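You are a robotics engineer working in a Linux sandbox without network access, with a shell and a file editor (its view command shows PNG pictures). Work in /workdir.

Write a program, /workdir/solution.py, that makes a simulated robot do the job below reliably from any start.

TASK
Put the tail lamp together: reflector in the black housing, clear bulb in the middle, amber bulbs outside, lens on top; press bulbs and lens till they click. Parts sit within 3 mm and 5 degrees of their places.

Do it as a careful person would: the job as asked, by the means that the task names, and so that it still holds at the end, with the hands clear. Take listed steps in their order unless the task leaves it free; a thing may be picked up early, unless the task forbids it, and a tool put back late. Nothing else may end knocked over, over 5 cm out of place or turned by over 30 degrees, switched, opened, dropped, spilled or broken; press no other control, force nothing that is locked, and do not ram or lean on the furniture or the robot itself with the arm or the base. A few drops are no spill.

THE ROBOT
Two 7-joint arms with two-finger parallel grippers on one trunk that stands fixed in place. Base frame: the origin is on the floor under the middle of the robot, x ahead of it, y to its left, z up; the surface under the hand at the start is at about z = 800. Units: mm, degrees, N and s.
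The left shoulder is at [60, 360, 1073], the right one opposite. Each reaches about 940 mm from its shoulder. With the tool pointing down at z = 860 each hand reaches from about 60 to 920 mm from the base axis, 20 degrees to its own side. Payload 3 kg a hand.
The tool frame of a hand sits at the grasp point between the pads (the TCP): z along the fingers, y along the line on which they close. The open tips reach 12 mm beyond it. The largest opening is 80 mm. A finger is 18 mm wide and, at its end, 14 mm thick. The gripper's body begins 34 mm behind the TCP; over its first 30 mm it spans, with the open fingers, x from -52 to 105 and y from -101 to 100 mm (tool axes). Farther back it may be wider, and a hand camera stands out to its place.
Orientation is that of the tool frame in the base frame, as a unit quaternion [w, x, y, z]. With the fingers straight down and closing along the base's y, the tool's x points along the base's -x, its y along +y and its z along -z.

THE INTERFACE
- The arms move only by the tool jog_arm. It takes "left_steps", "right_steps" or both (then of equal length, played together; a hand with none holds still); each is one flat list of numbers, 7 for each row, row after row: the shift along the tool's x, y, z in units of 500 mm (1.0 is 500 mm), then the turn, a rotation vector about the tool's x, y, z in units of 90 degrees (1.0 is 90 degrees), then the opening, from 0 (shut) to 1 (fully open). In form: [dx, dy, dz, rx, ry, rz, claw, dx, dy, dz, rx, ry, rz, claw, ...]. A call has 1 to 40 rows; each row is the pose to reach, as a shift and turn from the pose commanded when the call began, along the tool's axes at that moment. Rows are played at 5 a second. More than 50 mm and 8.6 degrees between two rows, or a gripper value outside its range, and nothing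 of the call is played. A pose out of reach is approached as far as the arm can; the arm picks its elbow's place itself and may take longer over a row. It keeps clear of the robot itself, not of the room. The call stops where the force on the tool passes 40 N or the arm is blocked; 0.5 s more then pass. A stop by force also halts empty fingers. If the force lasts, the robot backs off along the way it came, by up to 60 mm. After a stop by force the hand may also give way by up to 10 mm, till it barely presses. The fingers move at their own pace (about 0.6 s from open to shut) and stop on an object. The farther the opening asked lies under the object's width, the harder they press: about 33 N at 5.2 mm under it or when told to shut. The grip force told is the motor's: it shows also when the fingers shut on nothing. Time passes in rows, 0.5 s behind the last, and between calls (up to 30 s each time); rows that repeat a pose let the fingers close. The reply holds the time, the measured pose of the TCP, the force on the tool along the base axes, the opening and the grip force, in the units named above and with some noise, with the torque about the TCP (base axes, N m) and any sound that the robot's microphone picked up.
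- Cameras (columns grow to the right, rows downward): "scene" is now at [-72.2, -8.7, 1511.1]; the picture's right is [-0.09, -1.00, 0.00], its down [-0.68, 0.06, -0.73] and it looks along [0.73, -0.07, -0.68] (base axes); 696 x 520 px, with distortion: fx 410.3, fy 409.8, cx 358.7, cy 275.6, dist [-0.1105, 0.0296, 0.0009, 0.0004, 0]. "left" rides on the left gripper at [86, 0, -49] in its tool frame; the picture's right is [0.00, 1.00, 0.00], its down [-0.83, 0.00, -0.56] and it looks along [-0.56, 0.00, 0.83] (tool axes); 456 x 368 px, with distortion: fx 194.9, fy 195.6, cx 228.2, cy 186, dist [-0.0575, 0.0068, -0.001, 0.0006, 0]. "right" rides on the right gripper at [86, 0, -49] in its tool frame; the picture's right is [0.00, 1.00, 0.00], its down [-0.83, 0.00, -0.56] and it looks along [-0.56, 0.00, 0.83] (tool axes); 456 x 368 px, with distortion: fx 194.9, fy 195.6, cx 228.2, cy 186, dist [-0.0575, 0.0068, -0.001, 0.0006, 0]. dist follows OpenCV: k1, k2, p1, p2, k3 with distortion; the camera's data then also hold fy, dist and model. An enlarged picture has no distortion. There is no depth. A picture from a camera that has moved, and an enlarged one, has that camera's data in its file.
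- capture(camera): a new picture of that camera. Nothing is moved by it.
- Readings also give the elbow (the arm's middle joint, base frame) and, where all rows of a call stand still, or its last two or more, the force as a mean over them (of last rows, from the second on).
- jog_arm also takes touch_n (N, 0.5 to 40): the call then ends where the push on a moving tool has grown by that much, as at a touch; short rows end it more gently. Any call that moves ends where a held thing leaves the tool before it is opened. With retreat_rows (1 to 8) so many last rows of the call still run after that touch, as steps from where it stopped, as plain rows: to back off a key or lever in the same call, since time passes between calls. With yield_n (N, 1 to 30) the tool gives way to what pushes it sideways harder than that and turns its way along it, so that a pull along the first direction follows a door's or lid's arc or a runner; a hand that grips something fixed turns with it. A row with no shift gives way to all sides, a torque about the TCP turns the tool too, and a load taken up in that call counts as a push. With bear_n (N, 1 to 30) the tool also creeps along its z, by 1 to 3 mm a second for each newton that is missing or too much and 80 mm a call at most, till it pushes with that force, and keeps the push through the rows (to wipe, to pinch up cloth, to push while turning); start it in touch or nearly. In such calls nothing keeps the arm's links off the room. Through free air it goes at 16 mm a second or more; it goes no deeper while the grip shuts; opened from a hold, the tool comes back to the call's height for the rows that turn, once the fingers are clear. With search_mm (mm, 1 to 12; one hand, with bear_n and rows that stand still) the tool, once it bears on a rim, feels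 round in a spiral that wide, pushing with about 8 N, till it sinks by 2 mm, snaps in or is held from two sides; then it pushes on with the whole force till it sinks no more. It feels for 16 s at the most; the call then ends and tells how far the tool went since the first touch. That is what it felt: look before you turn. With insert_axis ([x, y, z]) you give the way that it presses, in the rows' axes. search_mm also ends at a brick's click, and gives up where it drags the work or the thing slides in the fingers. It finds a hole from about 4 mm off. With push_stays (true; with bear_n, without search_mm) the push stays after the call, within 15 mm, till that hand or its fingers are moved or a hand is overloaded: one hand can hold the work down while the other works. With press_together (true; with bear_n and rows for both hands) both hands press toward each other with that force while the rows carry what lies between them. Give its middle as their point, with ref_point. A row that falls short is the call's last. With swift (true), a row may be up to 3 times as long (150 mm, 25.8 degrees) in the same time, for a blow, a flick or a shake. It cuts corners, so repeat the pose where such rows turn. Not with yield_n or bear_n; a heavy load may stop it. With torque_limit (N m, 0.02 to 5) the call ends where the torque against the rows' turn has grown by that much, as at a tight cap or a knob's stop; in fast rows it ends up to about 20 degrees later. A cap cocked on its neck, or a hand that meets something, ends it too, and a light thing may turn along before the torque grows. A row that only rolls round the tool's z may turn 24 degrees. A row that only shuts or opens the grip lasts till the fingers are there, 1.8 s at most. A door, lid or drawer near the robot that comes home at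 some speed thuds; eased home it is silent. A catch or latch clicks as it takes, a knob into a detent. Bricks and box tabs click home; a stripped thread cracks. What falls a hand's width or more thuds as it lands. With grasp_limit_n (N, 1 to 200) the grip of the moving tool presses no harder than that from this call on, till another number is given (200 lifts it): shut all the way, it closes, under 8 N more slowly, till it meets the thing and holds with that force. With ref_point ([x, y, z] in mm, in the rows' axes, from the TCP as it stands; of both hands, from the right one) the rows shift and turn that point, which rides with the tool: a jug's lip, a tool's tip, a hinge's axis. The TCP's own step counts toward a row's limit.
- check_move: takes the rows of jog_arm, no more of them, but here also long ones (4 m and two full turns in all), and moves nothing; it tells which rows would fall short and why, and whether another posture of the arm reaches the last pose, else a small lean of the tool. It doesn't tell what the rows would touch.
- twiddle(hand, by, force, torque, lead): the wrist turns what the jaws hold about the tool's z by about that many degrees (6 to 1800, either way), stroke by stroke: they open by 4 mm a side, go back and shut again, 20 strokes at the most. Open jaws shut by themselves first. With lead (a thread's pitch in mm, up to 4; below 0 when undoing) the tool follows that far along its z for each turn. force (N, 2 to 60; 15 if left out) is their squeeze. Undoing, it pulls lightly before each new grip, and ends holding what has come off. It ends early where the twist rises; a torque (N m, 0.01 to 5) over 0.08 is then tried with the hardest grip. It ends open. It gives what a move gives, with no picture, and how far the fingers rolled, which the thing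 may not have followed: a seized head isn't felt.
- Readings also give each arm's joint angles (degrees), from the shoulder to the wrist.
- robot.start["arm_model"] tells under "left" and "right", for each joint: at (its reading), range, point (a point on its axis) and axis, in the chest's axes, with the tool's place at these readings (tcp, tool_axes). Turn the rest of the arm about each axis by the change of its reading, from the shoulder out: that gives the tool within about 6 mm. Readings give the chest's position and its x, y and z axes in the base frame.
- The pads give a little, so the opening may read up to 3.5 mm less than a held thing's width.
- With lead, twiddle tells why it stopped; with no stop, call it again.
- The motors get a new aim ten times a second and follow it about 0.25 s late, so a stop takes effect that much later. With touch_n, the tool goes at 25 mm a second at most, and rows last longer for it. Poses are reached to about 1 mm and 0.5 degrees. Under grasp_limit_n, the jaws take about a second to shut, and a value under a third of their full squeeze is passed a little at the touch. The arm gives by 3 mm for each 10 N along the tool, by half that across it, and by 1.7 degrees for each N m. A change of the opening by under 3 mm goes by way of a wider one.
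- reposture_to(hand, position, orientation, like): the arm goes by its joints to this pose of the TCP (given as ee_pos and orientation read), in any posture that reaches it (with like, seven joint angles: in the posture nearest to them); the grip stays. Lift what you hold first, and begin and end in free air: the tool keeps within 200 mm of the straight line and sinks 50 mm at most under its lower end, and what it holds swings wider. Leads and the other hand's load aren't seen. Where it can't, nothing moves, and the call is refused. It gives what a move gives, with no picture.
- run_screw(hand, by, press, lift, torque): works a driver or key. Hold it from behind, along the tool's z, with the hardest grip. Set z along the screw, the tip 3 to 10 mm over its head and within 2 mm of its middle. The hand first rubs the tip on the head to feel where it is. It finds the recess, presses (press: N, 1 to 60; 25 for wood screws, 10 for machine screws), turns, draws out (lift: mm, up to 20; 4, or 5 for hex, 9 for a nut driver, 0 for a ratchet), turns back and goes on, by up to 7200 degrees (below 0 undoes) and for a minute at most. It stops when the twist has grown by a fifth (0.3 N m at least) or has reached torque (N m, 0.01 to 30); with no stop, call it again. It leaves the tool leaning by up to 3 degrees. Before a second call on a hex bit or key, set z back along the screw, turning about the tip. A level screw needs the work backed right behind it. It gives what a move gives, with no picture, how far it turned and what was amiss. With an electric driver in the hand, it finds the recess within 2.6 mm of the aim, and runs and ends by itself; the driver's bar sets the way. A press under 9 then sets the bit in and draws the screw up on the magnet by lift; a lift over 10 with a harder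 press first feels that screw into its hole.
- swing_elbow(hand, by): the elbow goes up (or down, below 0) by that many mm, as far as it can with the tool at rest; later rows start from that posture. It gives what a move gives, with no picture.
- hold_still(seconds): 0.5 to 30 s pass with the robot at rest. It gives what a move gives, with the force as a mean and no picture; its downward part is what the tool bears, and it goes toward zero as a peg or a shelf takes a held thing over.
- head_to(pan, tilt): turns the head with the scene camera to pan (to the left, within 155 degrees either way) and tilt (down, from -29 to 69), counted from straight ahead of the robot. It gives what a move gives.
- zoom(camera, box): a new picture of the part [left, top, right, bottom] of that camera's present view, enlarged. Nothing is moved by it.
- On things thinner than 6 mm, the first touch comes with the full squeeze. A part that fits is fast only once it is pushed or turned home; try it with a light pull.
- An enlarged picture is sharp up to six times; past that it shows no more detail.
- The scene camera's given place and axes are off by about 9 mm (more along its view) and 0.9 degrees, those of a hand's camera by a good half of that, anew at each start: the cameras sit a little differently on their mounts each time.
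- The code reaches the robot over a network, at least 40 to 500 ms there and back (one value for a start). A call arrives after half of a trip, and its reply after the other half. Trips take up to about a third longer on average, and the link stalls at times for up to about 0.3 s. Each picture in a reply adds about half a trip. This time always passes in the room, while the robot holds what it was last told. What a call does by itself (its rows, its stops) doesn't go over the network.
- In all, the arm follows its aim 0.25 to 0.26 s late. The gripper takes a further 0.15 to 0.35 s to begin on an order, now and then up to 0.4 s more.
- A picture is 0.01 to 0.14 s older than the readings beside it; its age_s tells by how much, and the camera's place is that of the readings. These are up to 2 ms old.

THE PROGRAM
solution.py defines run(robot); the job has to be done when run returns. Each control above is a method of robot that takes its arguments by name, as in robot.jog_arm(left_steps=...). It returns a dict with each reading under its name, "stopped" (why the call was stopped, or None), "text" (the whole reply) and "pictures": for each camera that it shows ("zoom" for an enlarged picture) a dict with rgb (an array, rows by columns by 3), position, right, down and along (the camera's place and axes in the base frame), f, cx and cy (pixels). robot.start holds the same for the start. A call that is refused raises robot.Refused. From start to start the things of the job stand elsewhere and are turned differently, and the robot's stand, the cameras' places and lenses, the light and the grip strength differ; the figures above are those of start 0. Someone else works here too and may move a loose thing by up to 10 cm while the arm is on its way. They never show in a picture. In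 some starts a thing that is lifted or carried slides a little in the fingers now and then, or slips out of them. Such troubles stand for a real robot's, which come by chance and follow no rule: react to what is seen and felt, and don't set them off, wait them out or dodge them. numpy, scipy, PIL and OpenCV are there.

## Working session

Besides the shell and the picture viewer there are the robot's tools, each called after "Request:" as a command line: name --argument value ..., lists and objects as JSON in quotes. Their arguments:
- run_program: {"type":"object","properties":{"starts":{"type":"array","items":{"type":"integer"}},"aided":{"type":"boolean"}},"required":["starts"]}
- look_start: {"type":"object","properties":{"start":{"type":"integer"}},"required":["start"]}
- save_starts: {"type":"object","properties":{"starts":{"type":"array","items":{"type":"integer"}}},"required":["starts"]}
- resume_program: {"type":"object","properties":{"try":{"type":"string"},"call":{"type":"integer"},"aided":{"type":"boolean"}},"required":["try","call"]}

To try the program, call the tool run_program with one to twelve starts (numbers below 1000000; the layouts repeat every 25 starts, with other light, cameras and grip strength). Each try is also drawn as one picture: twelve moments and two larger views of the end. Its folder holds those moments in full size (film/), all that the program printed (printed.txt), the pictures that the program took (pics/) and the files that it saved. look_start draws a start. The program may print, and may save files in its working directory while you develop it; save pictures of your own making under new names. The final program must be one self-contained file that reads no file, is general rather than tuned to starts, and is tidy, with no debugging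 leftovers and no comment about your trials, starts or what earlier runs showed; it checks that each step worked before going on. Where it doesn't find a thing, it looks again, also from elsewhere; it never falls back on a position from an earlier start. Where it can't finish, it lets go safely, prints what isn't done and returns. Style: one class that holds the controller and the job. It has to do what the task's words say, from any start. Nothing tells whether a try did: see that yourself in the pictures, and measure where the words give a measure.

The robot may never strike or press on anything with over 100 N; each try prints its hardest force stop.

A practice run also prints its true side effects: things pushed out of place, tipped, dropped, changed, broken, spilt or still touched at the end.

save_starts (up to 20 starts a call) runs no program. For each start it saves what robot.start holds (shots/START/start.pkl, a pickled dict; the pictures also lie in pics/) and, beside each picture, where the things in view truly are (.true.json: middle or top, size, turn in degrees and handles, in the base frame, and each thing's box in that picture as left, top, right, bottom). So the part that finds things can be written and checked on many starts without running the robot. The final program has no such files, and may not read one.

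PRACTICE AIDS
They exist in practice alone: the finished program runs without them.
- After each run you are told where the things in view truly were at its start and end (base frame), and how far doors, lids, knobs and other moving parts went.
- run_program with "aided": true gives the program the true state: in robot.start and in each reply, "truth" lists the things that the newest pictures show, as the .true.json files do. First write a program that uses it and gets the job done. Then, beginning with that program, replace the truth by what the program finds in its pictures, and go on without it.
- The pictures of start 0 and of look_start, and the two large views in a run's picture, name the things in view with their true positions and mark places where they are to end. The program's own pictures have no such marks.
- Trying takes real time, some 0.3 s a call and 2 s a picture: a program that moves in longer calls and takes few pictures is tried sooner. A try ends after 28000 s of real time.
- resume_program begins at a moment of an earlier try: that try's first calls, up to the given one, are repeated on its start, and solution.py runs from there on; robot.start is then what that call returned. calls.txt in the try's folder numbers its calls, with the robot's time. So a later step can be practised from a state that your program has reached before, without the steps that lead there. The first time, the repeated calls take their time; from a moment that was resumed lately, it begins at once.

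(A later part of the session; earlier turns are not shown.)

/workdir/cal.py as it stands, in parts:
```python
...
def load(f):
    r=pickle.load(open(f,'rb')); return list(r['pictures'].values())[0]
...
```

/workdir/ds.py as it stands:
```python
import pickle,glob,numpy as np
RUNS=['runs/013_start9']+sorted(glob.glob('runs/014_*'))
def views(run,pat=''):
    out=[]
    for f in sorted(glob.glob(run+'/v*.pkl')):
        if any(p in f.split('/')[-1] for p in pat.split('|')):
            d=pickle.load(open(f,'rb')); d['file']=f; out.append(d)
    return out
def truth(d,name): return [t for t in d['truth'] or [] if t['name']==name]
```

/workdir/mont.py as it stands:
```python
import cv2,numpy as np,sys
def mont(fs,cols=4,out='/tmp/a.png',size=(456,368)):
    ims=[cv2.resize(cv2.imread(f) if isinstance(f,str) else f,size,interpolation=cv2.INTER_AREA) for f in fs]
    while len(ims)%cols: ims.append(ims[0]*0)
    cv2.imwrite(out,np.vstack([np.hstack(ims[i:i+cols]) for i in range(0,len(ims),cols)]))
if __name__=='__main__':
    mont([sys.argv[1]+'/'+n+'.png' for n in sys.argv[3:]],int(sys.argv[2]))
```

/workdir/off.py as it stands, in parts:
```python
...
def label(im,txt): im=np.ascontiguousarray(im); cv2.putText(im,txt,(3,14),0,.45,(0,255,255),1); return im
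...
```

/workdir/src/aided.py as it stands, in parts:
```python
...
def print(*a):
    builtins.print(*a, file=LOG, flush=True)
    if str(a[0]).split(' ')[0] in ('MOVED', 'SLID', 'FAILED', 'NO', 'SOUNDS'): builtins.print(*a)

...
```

View /workdir/runs/043_start501/film.png

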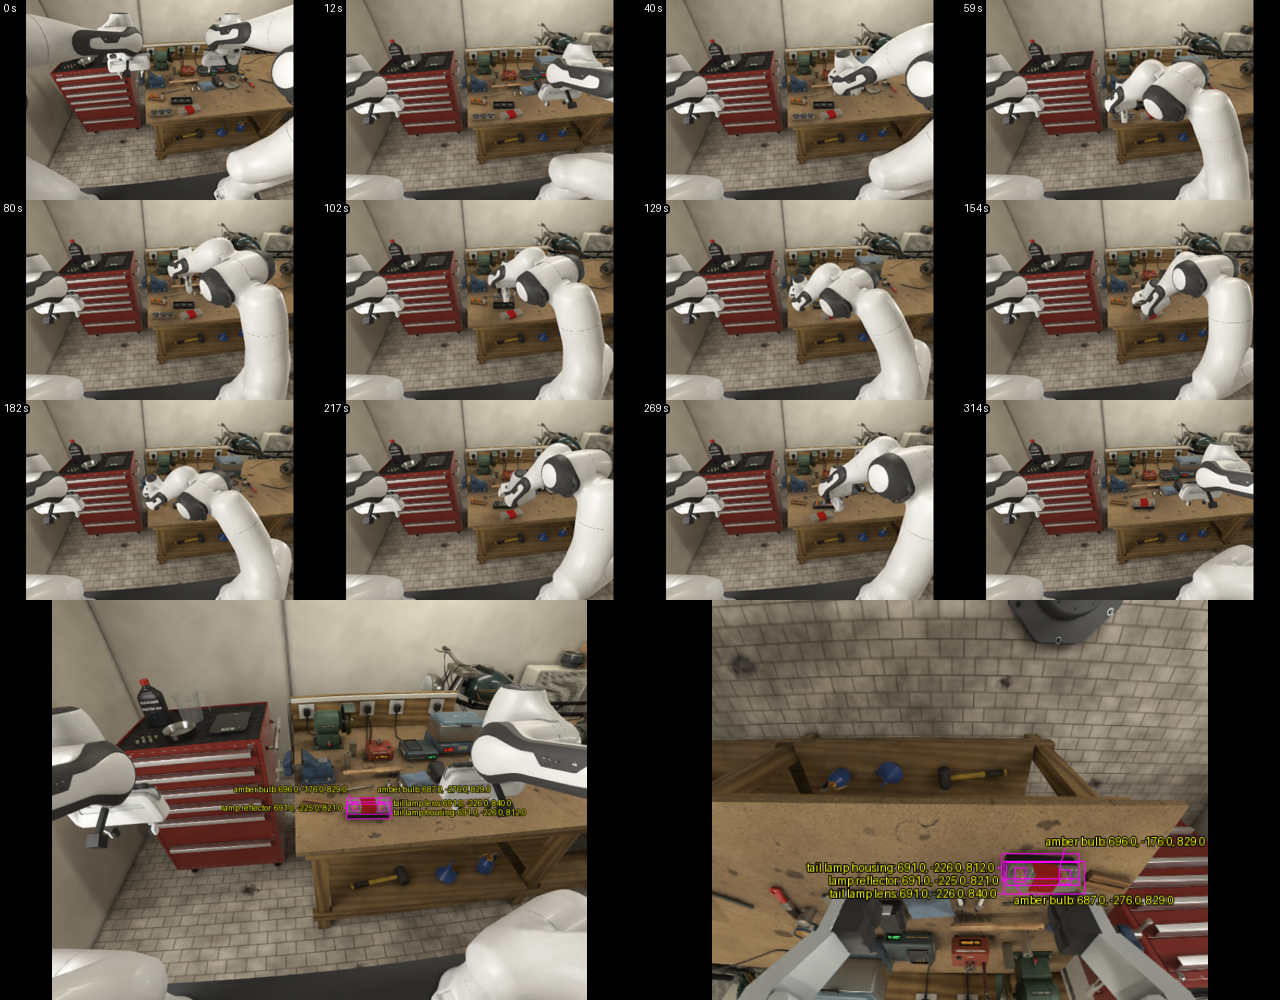

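Request:
run_program --starts '[512,513,514,515,516,517,518,519,520,521,522,523]'

```text
start 512: the program ran to its end; ended at 296 s after 207 calls; force stops 0; side effects: none; picture: runs/044_start512/film.png
truly, at the start (base frame, mm): tail lamp housing middle [731.0, -150.0, 812.0], turned 73.0 degrees; lamp reflector middle [647.0, 31.0, 813.0], turned -95.0 degrees; amber bulb middle [740.0, 38.0, 830.0], turned -95.0 degrees; clear bulb middle [736.0, -6.0, 830.0], turned -95.0 degrees; amber bulb middle [745.0, 81.0, 830.0], turned -95.0 degrees; tail lamp lens middle [605.0, -242.0, 815.0], turned 71.0 degrees; bulb block middle [740.0, 38.0, 809.0], turned -95.0 degrees; vice jaw middle [950.0, 144.0, 868.0], slid to 36.0 (shut 0.0, open 60.0); vice handle middle [950.0, 153.0, 852.0], turned to 3240.0 degrees (shut 0.0, open 5400.0); long engine bolt middle [839.0, -110.0, 808.0], turned -80.0 degrees
truly, at the end (base frame, mm): tail lamp housing middle [736.0, -146.0, 812.0], turned 72.0 degrees; lamp reflector middle [736.0, -145.0, 821.0], turned -108.0 degrees; amber bulb middle [720.0, -193.0, 829.0], turned -109.0 degrees; clear bulb middle [736.0, -146.0, 829.0], turned -108.0 degrees; amber bulb middle [751.0, -98.0, 829.0], turned -106.0 degrees; tail lamp lens middle [736.0, -146.0, 840.0], turned 72.0 degrees
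truly, parts that move: vice jaw slides from 0 (shut) to 60 (open) mm: 36 at the start, 36 to 36 on the way, 36 at the end; vice handle turns from 0 (shut) to 5400 (open) degrees: 3240 at the start, 3240 to 3240 on the way, 3240 at the end; battery pack latch turns from 0 (shut) to 14 (open) degrees: -0 at the start, -0 to -0 on the way, -0 at the end; spark plug tester button slides from 0 (shut) to 3 (open) mm: -0 at the start, -0 to -0 on the way, -0 at the end; contact arm of the spark plug tester turns from 0 (shut) to 108 (open) degrees: 108 at the start, 108 to 108 on the way, 108 at the end
The tail lamp is together.

start 513: the program ran to its end; ended at 336 s after 231 calls; force stops 0; side effects: none; picture: runs/044_start513/film.png
truly, at the start (base frame, mm): tail lamp housing middle [762.0, -144.0, 812.0], turned -92.0 degrees; lamp reflector middle [643.0, -34.0, 813.0], turned -93.0 degrees; amber bulb middle [799.0, 50.0, 830.0], turned -72.0 degrees; clear bulb middle [813.0, 8.0, 830.0], turned -72.0 degrees; amber bulb middle [786.0, 92.0, 830.0], turned -72.0 degrees; tail lamp lens middle [743.0, -361.0, 815.0], turned 31.0 degrees; bulb block middle [799.0, 50.0, 809.0], turned -72.0 degrees
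truly, at the end (base frame, mm): tail lamp housing middle [761.0, -145.0, 812.0], turned -94.0 degrees; lamp reflector middle [761.0, -145.0, 821.0], turned -94.0 degrees; amber bulb middle [758.0, -195.0, 829.0], turned -94.0 degrees; clear bulb middle [761.0, -145.0, 829.0], turned -94.0 degrees; amber bulb middle [764.0, -95.0, 829.0], turned -94.0 degrees; tail lamp lens middle [761.0, -145.0, 840.0], turned 86.0 degrees
truly, parts that move: battery pack latch turns from 0 (shut) to 14 (open) degrees: -0 at the start, -0 to -0 on the way, -0 at the end; vice jaw slides from 0 (shut) to 60 (open) mm: 36 at the start, 36 to 36 on the way, 36 at the end; vice handle turns from 0 (shut) to 5400 (open) degrees: 3240 at the start, 3240 to 3240 on the way, 3240 at the end; contact arm of the spark plug tester turns from 0 (shut) to 108 (open) degrees: 108 at the start, 108 to 108 on the way, 108 at the end
The tail lamp is together.

start 514: the program ran to its end; ended at 344 s after 219 calls; force stops 0; side effects: none; picture: runs/044_start514/film.png
truly, at the start (base frame, mm): tail lamp housing middle [781.0, -107.0, 812.0], turned -101.0 degrees; lamp reflector middle [670.0, -14.0, 813.0], turned 112.0 degrees; amber bulb middle [810.0, 65.0, 830.0], turned -73.0 degrees; clear bulb middle [823.0, 23.0, 830.0], turned -73.0 degrees; amber bulb middle [798.0, 107.0, 830.0], turned -73.0 degrees; tail lamp lens middle [636.0, -220.0, 815.0], turned -86.0 degrees
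truly, at the end (base frame, mm): tail lamp housing middle [782.0, -106.0, 812.0], turned -101.0 degrees; lamp reflector middle [782.0, -105.0, 821.0], turned 79.0 degrees; amber bulb middle [773.0, -155.0, 829.0], turned -102.0 degrees; amber bulb middle [792.0, -57.0, 829.0], turned -101.0 degrees; tail lamp lens middle [782.0, -106.0, 840.0], turned -101.0 degrees
truly, parts that move: battery pack latch turns from 0 (shut) to 14 (open) degrees: -0 at the start, -0 to -0 on the way, -0 at the end; contact arm of the spark plug tester turns from 0 (shut) to 108 (open) degrees: 108 at the start, 108 to 108 on the way, 108 at the end; vice jaw slides from 0 (shut) to 60 (open) mm: 36 at the start, 36 to 36 on the way, 36 at the end; vice handle turns from 0 (shut) to 5400 (open) degrees: 3240 at the start, 3240 to 3240 on the way, 3240 at the end
The tail lamp is together.

start 515: the program ran to its end; ended at 273 s after 211 calls; force stops 0; side effects: none; picture: runs/044_start515/film.png
truly, at the start (base frame, mm): tail lamp housing middle [776.0, -228.0, 812.0], turned 88.0 degrees; lamp reflector middle [685.0, -68.0, 813.0], turned -100.0 degrees; amber bulb middle [775.0, -14.0, 830.0], turned -96.0 degrees; clear bulb middle [771.0, -57.0, 830.0], turned -96.0 degrees; amber bulb middle [780.0, 30.0, 830.0], turned -96.0 degrees; tail lamp lens middle [648.0, -263.0, 815.0], turned -82.0 degrees; bulb block middle [775.0, -14.0, 809.0], turned -96.0 degrees
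truly, at the end (base frame, mm): tail lamp housing middle [778.0, -228.0, 812.0], turned 88.0 degrees; lamp reflector middle [778.0, -228.0, 821.0], turned -92.0 degrees; amber bulb middle [776.0, -278.0, 829.0], turned -92.0 degrees; clear bulb middle [778.0, -228.0, 829.0], turned -92.0 degrees; amber bulb middle [780.0, -178.0, 829.0], turned -93.0 degrees; tail lamp lens middle [778.0, -228.0, 840.0], turned -92.0 degrees
truly, parts that move: battery pack latch turns from 0 (shut) to 14 (open) degrees: -0 at the start, -0 to -0 on the way, -0 at the end; spark plug tester button slides from 0 (shut) to 3 (open) mm: -0 at the start, -0 to -0 on the way, -0 at the end; contact arm of the spark plug tester turns from 0 (shut) to 108 (open) degrees: 108 at the start, 108 to 108 on the way, 108 at the end; vice jaw slides from 0 (shut) to 60 (open) mm: 36 at the start, 36 to 36 on the way, 36 at the end; vice handle turns from 0 (shut) to 5400 (open) degrees: 3240 at the start, 3240 to 3240 on the way, 3240 at the end
The tail lamp is together.

start 516: the program ran to its end; ended at 380 s after 232 calls; force stops 0; side effects: none; picture: runs/044_start516/film.png
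truly, at the start (base frame, mm): tail lamp housing middle [734.0, -81.0, 812.0], turned -90.0 degrees; lamp reflector middle [607.0, -13.0, 813.0], turned -173.0 degrees; amber bulb middle [782.0, 102.0, 830.0], turned -75.0 degrees; clear bulb middle [793.0, 60.0, 830.0], turned -75.0 degrees; amber bulb middle [771.0, 145.0, 830.0], turned -75.0 degrees; tail lamp lens middle [635.0, -200.0, 815.0], turned 78.0 degrees; used spark plug middle [840.0, -201.0, 810.0], turned -102.0 degrees; new spark plug middle [840.0, -253.0, 810.0], turned -82.0 degrees; long engine bolt middle [839.0, -60.0, 808.0], turned -80.0 degrees; bulb block middle [782.0, 102.0, 809.0], turned -75.0 degrees; blue rag middle [866.0, -342.0, 803.0], its own corners [[794.0, -286.0, 803.0], [814.0, -414.0, 803.0], [940.0, -398.0, 805.0], [921.0, -270.0, 804.0]], 100% lying open
truly, at the end (base frame, mm): tail lamp housing middle [735.0, -80.0, 812.0], turned -90.0 degrees; lamp reflector middle [735.0, -80.0, 821.0], turned -90.0 degrees; amber bulb middle [735.0, -130.0, 829.0], turned -90.0 degrees; clear bulb middle [735.0, -80.0, 829.0], turned -90.0 degrees; amber bulb middle [735.0, -30.0, 829.0], turned -90.0 degrees; tail lamp lens middle [735.0, -80.0, 840.0], turned 90.0 degrees
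truly, parts that move: battery pack latch turns from 0 (shut) to 14 (open) degrees: -0 at the start, -0 to -0 on the way, -0 at the end; spark plug tester button slides from 0 (shut) to 3 (open) mm: -0 at the start, -0 to -0 on the way, -0 at the end; vice jaw slides from 0 (shut) to 60 (open) mm: 36 at the start, 36 to 36 on the way, 36 at the end; vice handle turns from 0 (shut) to 5400 (open) degrees: 3240 at the start, 3240 to 3240 on the way, 3240 at the end; contact arm of the spark plug tester turns from 0 (shut) to 108 (open) degrees: 108 at the start, 108 to 108 on the way, 108 at the end
The tail lamp is together.

start 517: the program ran to its end; ended at 309 s after 220 calls; force stops 0; side effects: none; picture: runs/044_start517/film.png
truly, at the start (base frame, mm): tail lamp housing middle [732.0, -266.0, 812.0], turned -107.0 degrees; lamp reflector middle [603.0, -90.0, 813.0], turned -84.0 degrees; amber bulb middle [764.0, -56.0, 830.0], turned -79.0 degrees; clear bulb middle [773.0, -99.0, 830.0], turned -79.0 degrees; amber bulb middle [756.0, -13.0, 830.0], turned -79.0 degrees; tail lamp lens middle [575.0, -269.0, 815.0], turned 91.0 degrees; bulb block middle [764.0, -56.0, 809.0], turned -79.0 degrees; used spark plug middle [840.0, -351.0, 810.0], turned -102.0 degrees; new spark plug middle [840.0, -403.0, 810.0], turned -82.0 degrees; long engine bolt middle [839.0, -210.0, 808.0], turned -80.0 degrees; vice jaw middle [950.0, 44.0, 868.0], slid to 36.0 (shut 0.0, open 60.0); vice handle middle [950.0, 53.0, 852.0], turned to 3240.0 degrees (shut 0.0, open 5400.0)
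truly, at the end (base frame, mm): tail lamp housing middle [734.0, -266.0, 812.0], turned -107.0 degrees; lamp reflector middle [734.0, -266.0, 821.0], turned -107.0 degrees; amber bulb middle [719.0, -314.0, 829.0], turned -108.0 degrees; clear bulb middle [734.0, -266.0, 829.0], turned -106.0 degrees; amber bulb middle [749.0, -218.0, 829.0], turned -108.0 degrees; tail lamp lens middle [734.0, -266.0, 840.0], turned 73.0 degrees
truly, parts that move: vice jaw slides from 0 (shut) to 60 (open) mm: 36 at the start, 36 to 36 on the way, 36 at the end; vice handle turns from 0 (shut) to 5400 (open) degrees: 3240 at the start, 3240 to 3240 on the way, 3240 at the end; battery pack latch turns from 0 (shut) to 14 (open) degrees: -0 at the start, -0 to -0 on the way, -0 at the end; spark plug tester button slides from 0 (shut) to 3 (open) mm: -0 at the start, -0 to -0 on the way, -0 at the end; contact arm of the spark plug tester turns from 0 (shut) to 108 (open) degrees: 108 at the start, 108 to 108 on the way, 108 at the end
The tail lamp is together.

start 518: the program ran to its end; ended at 266 s after 203 calls; force stops 0; side effects: none; picture: runs/044_start518/film.png
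truly, at the start (base frame, mm): tail lamp housing middle [732.0, -165.0, 812.0], turned -84.0 degrees; lamp reflector middle [628.0, 35.0, 813.0], turned -86.0 degrees; amber bulb middle [710.0, 68.0, 830.0], turned -92.0 degrees; clear bulb middle [709.0, 24.0, 830.0], turned -92.0 degrees; amber bulb middle [711.0, 112.0, 830.0], turned -92.0 degrees; tail lamp lens middle [614.0, -250.0, 815.0], turned -71.0 degrees; bulb block middle [710.0, 68.0, 809.0], turned -92.0 degrees; new spark plug middle [840.0, -303.0, 810.0], turned -82.0 degrees; used spark plug middle [840.0, -251.0, 810.0], turned -102.0 degrees
truly, at the end (base frame, mm): tail lamp housing middle [730.0, -166.0, 812.0], turned -85.0 degrees; lamp reflector middle [730.0, -165.0, 821.0], turned -85.0 degrees; amber bulb middle [735.0, -216.0, 829.0], turned -84.0 degrees; clear bulb middle [730.0, -166.0, 829.0], turned -85.0 degrees; amber bulb middle [726.0, -116.0, 829.0], turned -84.0 degrees; tail lamp lens middle [730.0, -166.0, 840.0], turned -85.0 degrees
truly, parts that move: battery pack latch turns from 0 (shut) to 14 (open) degrees: -0 at the start, -0 to -0 on the way, -0 at the end; vice jaw slides from 0 (shut) to 60 (open) mm: 36 at the start, 36 to 36 on the way, 36 at the end; vice handle turns from 0 (shut) to 5400 (open) degrees: 3240 at the start, 3240 to 3240 on the way, 3240 at the end; contact arm of the spark plug tester turns from 0 (shut) to 108 (open) degrees: 108 at the start, 108 to 108 on the way, 108 at the end
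The tail lamp is together.

start 519: the program ran to its end; ended at 306 s after 219 calls; force stops 0; side effects: none; picture: runs/044_start519/film.png
truly, at the start (base frame, mm): tail lamp housing middle [754.0, -105.0, 812.0], turned -102.0 degrees; lamp reflector middle [644.0, 70.0, 813.0], turned -76.0 degrees; amber bulb middle [752.0, 77.0, 830.0], turned -104.0 degrees; clear bulb middle [741.0, 34.0, 830.0], turned -104.0 degrees; amber bulb middle [763.0, 119.0, 830.0], turned -104.0 degrees; tail lamp lens middle [642.0, -114.0, 815.0], turned -86.0 degrees; bulb block middle [752.0, 77.0, 809.0], turned -104.0 degrees
truly, at the end (base frame, mm): tail lamp housing middle [755.0, -106.0, 812.0], turned -102.0 degrees; lamp reflector middle [754.0, -106.0, 821.0], turned -102.0 degrees; amber bulb middle [744.0, -155.0, 829.0], turned -101.0 degrees; clear bulb middle [755.0, -106.0, 829.0], turned -102.0 degrees; amber bulb middle [765.0, -57.0, 829.0], turned -100.0 degrees; tail lamp lens middle [755.0, -106.0, 840.0], turned -102.0 degrees
truly, parts that move: battery pack latch turns from 0 (shut) to 14 (open) degrees: -0 at the start, -0 to -0 on the way, -0 at the end; spark plug tester button slides from 0 (shut) to 3 (open) mm: -0 at the start, -0 to -0 on the way, -0 at the end; vice jaw slides from 0 (shut) to 60 (open) mm: 36 at the start, 36 to 36 on the way, 36 at the end; vice handle turns from 0 (shut) to 5400 (open) degrees: 3240 at the start, 3240 to 3240 on the way, 3240 at the end; contact arm of the spark plug tester turns from 0 (shut) to 108 (open) degrees: 108 at the start, 108 to 108 on the way, 108 at the end
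The tail lamp is together.

start 520: the program ran to its end; ended at 311 s after 198 calls; force stops 0; side effects: none; picture: runs/044_start520/film.png
truly, at the start (base frame, mm): tail lamp housing middle [737.0, -247.0, 812.0], turned -85.0 degrees; lamp reflector middle [600.0, -83.0, 813.0], turned -91.0 degrees; amber bulb middle [724.0, -76.0, 830.0], turned -105.0 degrees; clear bulb middle [713.0, -118.0, 830.0], turned -105.0 degrees; amber bulb middle [735.0, -33.0, 830.0], turned -105.0 degrees; tail lamp lens middle [639.0, -270.0, 815.0], turned -97.0 degrees; bulb block middle [724.0, -76.0, 809.0], turned -105.0 degrees; vice jaw middle [950.0, 44.0, 868.0], slid to 36.0 (shut 0.0, open 60.0); vice handle middle [950.0, 53.0, 852.0], turned to 3240.0 degrees (shut 0.0, open 5400.0); used spark plug middle [840.0, -351.0, 810.0], turned -102.0 degrees; new spark plug middle [840.0, -403.0, 810.0], turned -82.0 degrees; long engine bolt middle [839.0, -210.0, 808.0], turned -80.0 degrees; blue rag middle [866.0, -492.0, 803.0], its own corners [[794.0, -436.0, 803.0], [814.0, -564.0, 803.0], [940.0, -548.0, 805.0], [921.0, -420.0, 804.0]], 100% lying open; battery pack latch middle [844.0, -600.0, 831.0], turned to -0.0 degrees (shut 0.0, open 14.0); wire brush middle [930.0, -300.0, 820.0], turned -87.0 degrees
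truly, at the end (base frame, mm): tail lamp housing middle [739.0, -247.0, 812.0], turned -85.0 degrees; lamp reflector middle [739.0, -247.0, 821.0], turned -85.0 degrees; amber bulb middle [744.0, -297.0, 829.0], turned -85.0 degrees; clear bulb middle [739.0, -247.0, 829.0], turned -85.0 degrees; amber bulb middle [734.0, -197.0, 829.0], turned -84.0 degrees; tail lamp lens middle [739.0, -247.0, 840.0], turned -84.0 degrees
truly, parts that move: vice jaw slides from 0 (shut) to 60 (open) mm: 36 at the start, 36 to 36 on the way, 36 at the end; vice handle turns from 0 (shut) to 5400 (open) degrees: 3240 at the start, 3240 to 3240 on the way, 3240 at the end; battery pack latch turns from 0 (shut) to 14 (open) degrees: -0 at the start, -0 to -0 on the way, -0 at the end; spark plug tester button slides from 0 (shut) to 3 (open) mm: -0 at the start, -0 to -0 on the way, -0 at the end; contact arm of the spark plug tester turns from 0 (shut) to 108 (open) degrees: 108 at the start, 108 to 108 on the way, 108 at the end
The tail lamp is together.

start 521: the program ran to its end; ended at 325 s after 218 calls; force stops 0; side effects: none; picture: runs/044_start521/film.png
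truly, at the start (base frame, mm): tail lamp housing middle [711.0, -161.0, 812.0], turned -80.0 degrees; lamp reflector middle [631.0, 87.0, 813.0], turned 81.0 degrees; amber bulb middle [770.0, 109.0, 830.0], turned -88.0 degrees; clear bulb middle [772.0, 65.0, 830.0], turned -88.0 degrees; amber bulb middle [769.0, 153.0, 830.0], turned -88.0 degrees; tail lamp lens middle [590.0, -143.0, 815.0], turned -83.0 degrees
truly, at the end (base frame, mm): tail lamp housing middle [713.0, -161.0, 812.0], turned -81.0 degrees; lamp reflector middle [714.0, -161.0, 821.0], turned 100.0 degrees; amber bulb middle [722.0, -210.0, 829.0], turned -81.0 degrees; clear bulb middle [713.0, -161.0, 829.0], turned -81.0 degrees; amber bulb middle [705.0, -112.0, 829.0], turned -80.0 degrees; tail lamp lens middle [713.0, -161.0, 840.0], turned -80.0 degrees
truly, parts that move: battery pack latch turns from 0 (shut) to 14 (open) degrees: -0 at the start, -0 to -0 on the way, -0 at the end; vice jaw slides from 0 (shut) to 60 (open) mm: 36 at the start, 36 to 36 on the way, 36 at the end; contact arm of the spark plug tester turns from 0 (shut) to 108 (open) degrees: 108 at the start, 108 to 108 on the way, 108 at the end; vice handle turns from 0 (shut) to 5400 (open) degrees: 3240 at the start, 3240 to 3240 on the way, 3240 at the end
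The tail lamp is together.

start 522: the program ran to its end; ended at 363 s after 225 calls; force stops 0; side effects: none; picture: runs/044_start522/film.png
truly, at the start (base frame, mm): tail lamp housing middle [722.0, -177.0, 812.0], turned -78.0 degrees; lamp reflector middle [596.0, 24.0, 813.0], turned -103.0 degrees; amber bulb middle [714.0, 33.0, 830.0], turned -108.0 degrees; clear bulb middle [701.0, -8.0, 830.0], turned -108.0 degrees; amber bulb middle [728.0, 75.0, 830.0], turned -108.0 degrees; tail lamp lens middle [606.0, -170.0, 815.0], turned -103.0 degrees; bulb block middle [714.0, 33.0, 809.0], turned -108.0 degrees; new spark plug middle [840.0, -303.0, 810.0], turned -82.0 degrees; vice jaw middle [950.0, 144.0, 868.0], slid to 36.0 (shut 0.0, open 60.0); used spark plug middle [840.0, -251.0, 810.0], turned -102.0 degrees; vice handle middle [950.0, 153.0, 852.0], turned to 3240.0 degrees (shut 0.0, open 5400.0); blue rag middle [866.0, -392.0, 803.0], its own corners [[794.0, -336.0, 803.0], [814.0, -464.0, 803.0], [940.0, -448.0, 805.0], [921.0, -320.0, 804.0]], 100% lying open; battery pack latch middle [844.0, -500.0, 831.0], turned to -0.0 degrees (shut 0.0, open 14.0); long engine bolt middle [839.0, -110.0, 808.0], turned -80.0 degrees; wire brush middle [930.0, -200.0, 820.0], turned -87.0 degrees; battery pack middle [900.0, -500.0, 822.0], turned -90.0 degrees
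truly, at the end (base frame, mm): tail lamp housing middle [725.0, -178.0, 812.0], turned -78.0 degrees; lamp reflector middle [725.0, -177.0, 821.0], turned -78.0 degrees; amber bulb middle [735.0, -226.0, 829.0], turned -78.0 degrees; clear bulb middle [725.0, -178.0, 829.0], turned -78.0 degrees; amber bulb middle [714.0, -129.0, 829.0], turned -78.0 degrees; tail lamp lens middle [725.0, -178.0, 840.0], turned -78.0 degrees
truly, parts that move: vice jaw slides from 0 (shut) to 60 (open) mm: 36 at the start, 36 to 36 on the way, 36 at the end; vice handle turns from 0 (shut) to 5400 (open) degrees: 3240 at the start, 3240 to 3240 on the way, 3240 at the end; battery pack latch turns from 0 (shut) to 14 (open) degrees: -0 at the start, -0 to -0 on the way, -0 at the end; spark plug tester button slides from 0 (shut) to 3 (open) mm: -0 at the start, -0 to -0 on the way, -0 at the end; contact arm of the spark plug tester turns from 0 (shut) to 108 (open) degrees: 108 at the start, 108 to 108 on the way, 108 at the end
The tail lamp is together.

start 523: the program ran to its end; ended at 301 s after 225 calls; force stops 0; side effects: none; picture: runs/044_start523/film.png
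truly, at the start (base frame, mm): tail lamp housing middle [769.0, -21.0, 812.0], turned -80.0 degrees; lamp reflector middle [643.0, 105.0, 813.0], turned -113.0 degrees; amber bulb middle [772.0, 156.0, 830.0], turned -59.0 degrees; clear bulb middle [795.0, 118.0, 830.0], turned -59.0 degrees; amber bulb middle [749.0, 193.0, 830.0], turned -59.0 degrees; tail lamp lens middle [636.0, -131.0, 815.0], turned -97.0 degrees; bulb block middle [772.0, 156.0, 809.0], turned -59.0 degrees
truly, at the end (base frame, mm): tail lamp housing middle [771.0, -25.0, 812.0], turned -79.0 degrees; lamp reflector middle [771.0, -25.0, 821.0], turned -79.0 degrees; amber bulb middle [780.0, -74.0, 829.0], turned -78.0 degrees; clear bulb middle [771.0, -25.0, 829.0], turned -78.0 degrees; amber bulb middle [762.0, 24.0, 829.0], turned -78.0 degrees; tail lamp lens middle [771.0, -25.0, 840.0], turned -79.0 degrees
truly, parts that move: battery pack latch turns from 0 (shut) to 14 (open) degrees: -0 at the start, -0 to -0 on the way, -0 at the end; vice jaw slides from 0 (shut) to 60 (open) mm: 36 at the start, 36 to 36 on the way, 36 at the end; vice handle turns from 0 (shut) to 5400 (open) degrees: 3240 at the start, 3240 to 3240 on the way, 3240 at the end; contact arm of the spark plug tester turns from 0 (shut) to 108 (open) degrees: 108 at the start, 108 to 108 on the way, 108 at the end
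The tail lamp is together.
```

```bash
cd /workdir && ls runs/044_start514/pics | tail -6; for d in runs/04[34]_start5*; do echo -n "${d##*start}:$(grep -c zoom $d/calls.txt) "; done; echo; python - <<'EOF'
from off import *
F=sorted(glob.glob('runs/044_start514/pics/*.png')); print(len(F))
F=F[-12:]
mont([label(cv2.resize(cv2.imread(f),(342,276)),f.split('/')[-1]) for f in F],4,size=(342,276),out='/tmp/a.png')
EOF
```

```text
240_zoom.json
240_zoom.png
243_zoom.json
243_zoom.png
253_zoom.json
253_zoom.png
500:71 501:72 502:70 503:70 504:70 505:66 506:70 507:62 508:62 509:71 510:62 511:71 512:65 513:69 514:75 515:65 516:72 517:67 518:62 519:72 520:69 521:70 522:67 523:70 
79
```

View /tmp/a.png

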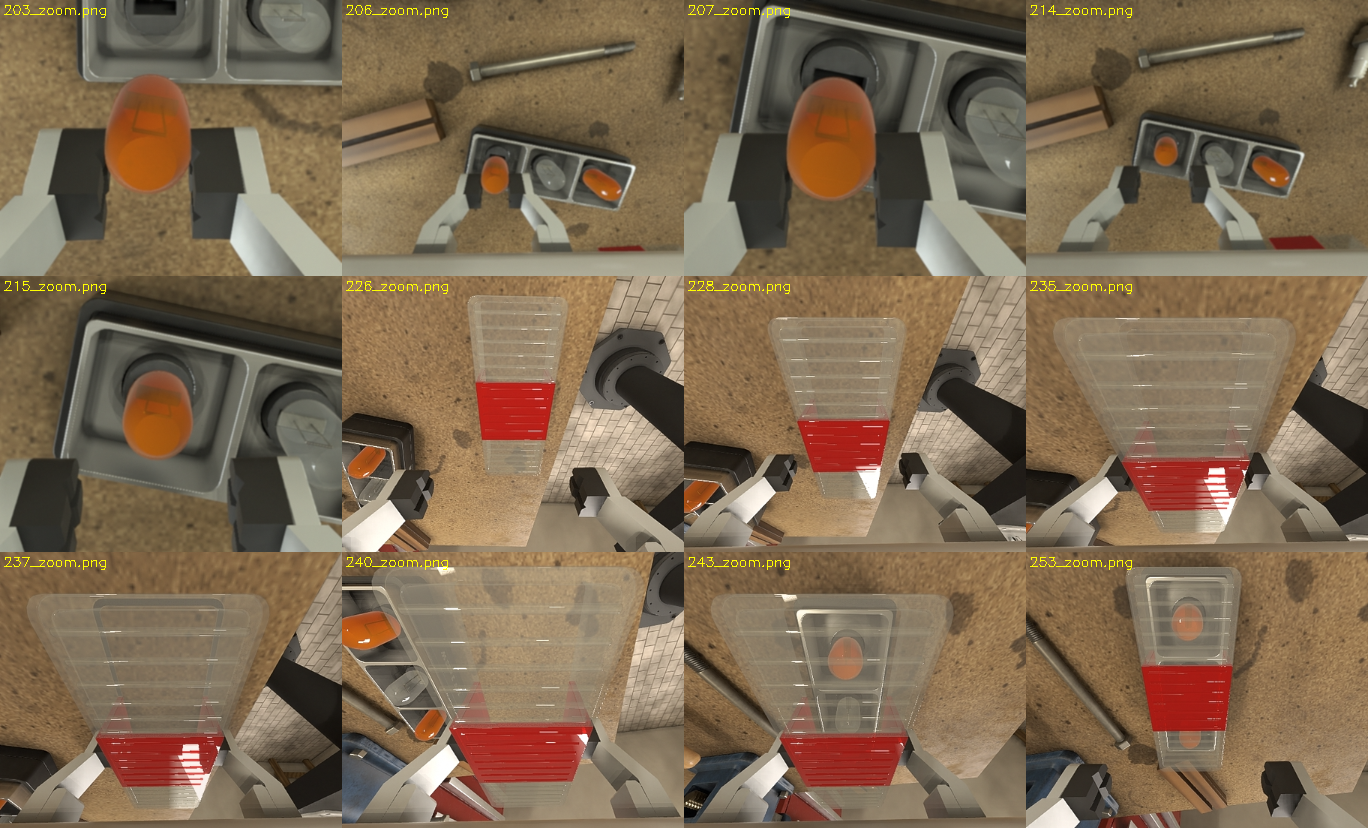

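```bash
cd /workdir && python - <<'EOF'
from off import *
import json,os
def looks(run):
    out=[]
    for f in sorted(glob.glob(run+'/pics/*_zoom.json')):
        j=json.load(open(f)); 
        pos=np.array(j['position']); al=np.array(j['along'])
        out.append((f,pos,np.degrees(np.arccos(-al[2])),j['f']))
    return out
def falls(run):
    L=looks(run); r=[]
    for a,b in zip(L,L[1:]):
        if abs(a[2]-10.7)<2.5 and abs(b[2]-25.7)<2.5 and abs(a[1][2]-1075)<12 and abs(b[1][2]-1054)<12: r.append(a[0][:-5]+'.png')
    return r
for run in sorted(glob.glob('runs/04[01]_start4*')):
    known=open(run+'/printed.txt').read().count('found')
    if known or falls(run): print(run,known,len(falls(run)))
ims=[]
for run in sorted(glob.glob('runs/04[34]_start5*')):
    r=falls(run)
    if r: print(run,[x[-12:] for x in r]); ims+=[label(cv2.resize(cv2.imread(f),(342,276)),run[-3:]+' '+f[-12:]) for f in r]
mont(ims,4,size=(342,276),out='/tmp/a.png')
EOF
```

```text
runs/040_start406 1 1
runs/040_start418 1 1
runs/040_start419 1 1
runs/041_start425 2 2
runs/041_start431 4 4
runs/043_start501 ['052_zoom.png']
runs/043_start511 ['057_zoom.png', '083_zoom.png']
runs/044_start513 ['055_zoom.png']
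runs/044_start520 ['054_zoom.png']
```

View /tmp/a.png

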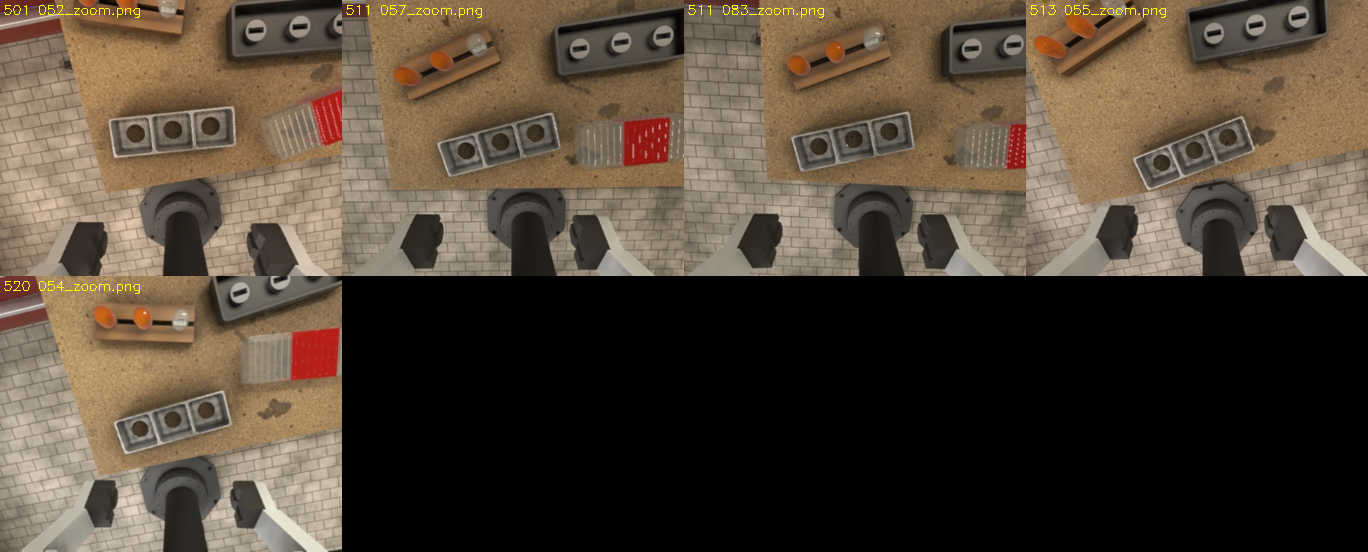

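```bash
cd /workdir && python - <<'EOF'
from off import *
ims=[]
for run,name in (('043_start501','052'),('043_start511','057'),('043_start511','083'),('044_start513','055'),('044_start520','054')):
    F=sorted(glob.glob(f'runs/{run}/pics/*_zoom.png')); i=[k for k,f in enumerate(F) if f.endswith(name+'_zoom.png')][0]
    ims+=[label(cv2.resize(cv2.imread(f),(228,184)),run[-3:]+' '+f[-12:-9]) for f in F[i-2:i+1]]
mont(ims,6,size=(228,184),out='/tmp/a.png')
EOF
md5sum solution.py runs/043_start500/solution.py runs/044_start523/solution.py; grep -c "^class " solution.py; grep -n "#" solution.py | cut -c1-150
```

```text
b1cf49c9e2ff068b282c5990dbceb2ed  solution.py
b1cf49c9e2ff068b282c5990dbceb2ed  runs/043_start500/solution.py
b1cf49c9e2ff068b282c5990dbceb2ed  runs/044_start523/solution.py
1
18:REACH = 698.0      # longest usable stretch between shoulder and wrist
19:CARRY = 64.0       # height of a carried part's foot above the table
20:CLEAR = 900.0      # height at which the empty hand passes over everything
21:FLOOR = 8.0        # height of the housing's floor, on which the reflector sits
23:# width: between the jaws; grip: their force; hold: height of the TCP over the foot; tall: the part's height.
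24:# Heights of the foot: rest, where it is picked; entry, as it meets the lamp; guided, down to which
25:# the hand takes it; seat, in the finished lamp.
34:GLASS = 24.0       # height of the middle of a bulb's glass over its foot
35:RIM = 34.0         # height of the reflector's rim in the housing
36:PARTITIONS = 54.0  # distance over the reflector's two partitions
37:SUPPORTS = (0, 10, 18, 31)     # heights of the table, the groove in the bulb block, the block and the lens
38:# Tilt, and height of the glass's middle, in which a fallen bulb may come to rest.
40:# Scores from which a match is believed.
43:# Turn, pitch, distance and side step of the looks that calibrate a hand's camera.
46:# Side steps that are tried in turn where a bulb does not enter its slot.
49:# How the inside of an edge differs from its outside, as weights on log(red, green, blue).
131:    # ---- Moving
221:    # ---- Outlines of the parts
314:    # ---- Pictures and matching
417:    # ---- Finding things
455:            # A camera that is not calibrated misjudges distances, and with them sizes.
599:    # ---- Picking
686:    # ---- Recovering a part that has slipped
734:            # Other pale things lie on the bench, so away from the lamp a clear bulb has to show plainly.
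857:                # The reflector is taken from inside, by its two partitions.
867:    # ---- Carrying and fitting
```

View /tmp/a.png

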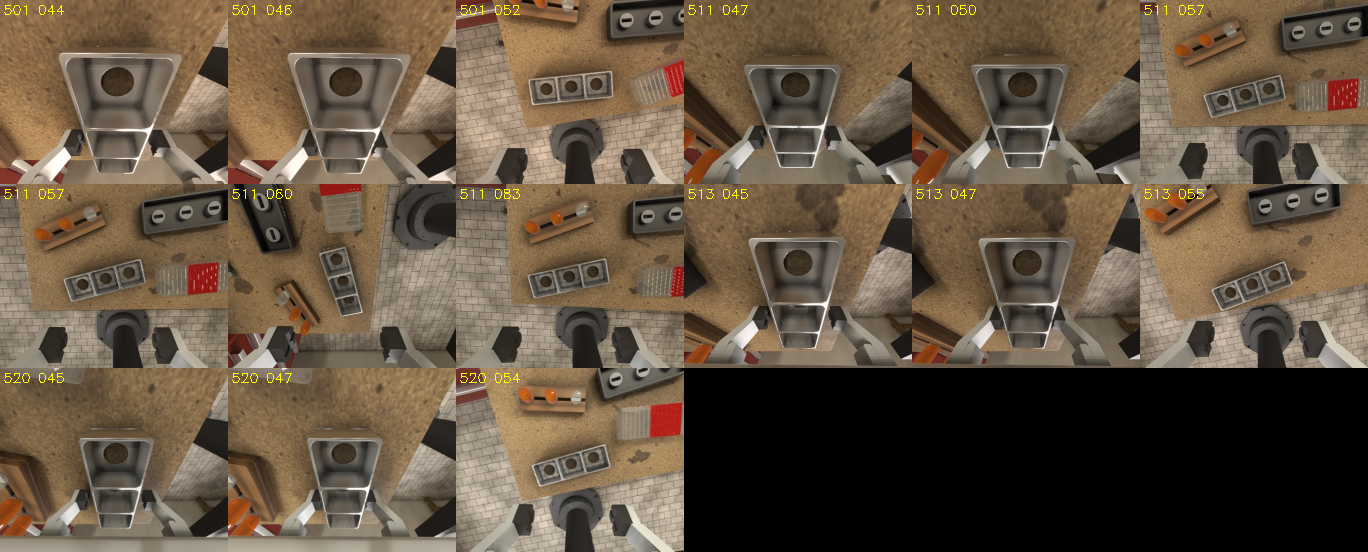

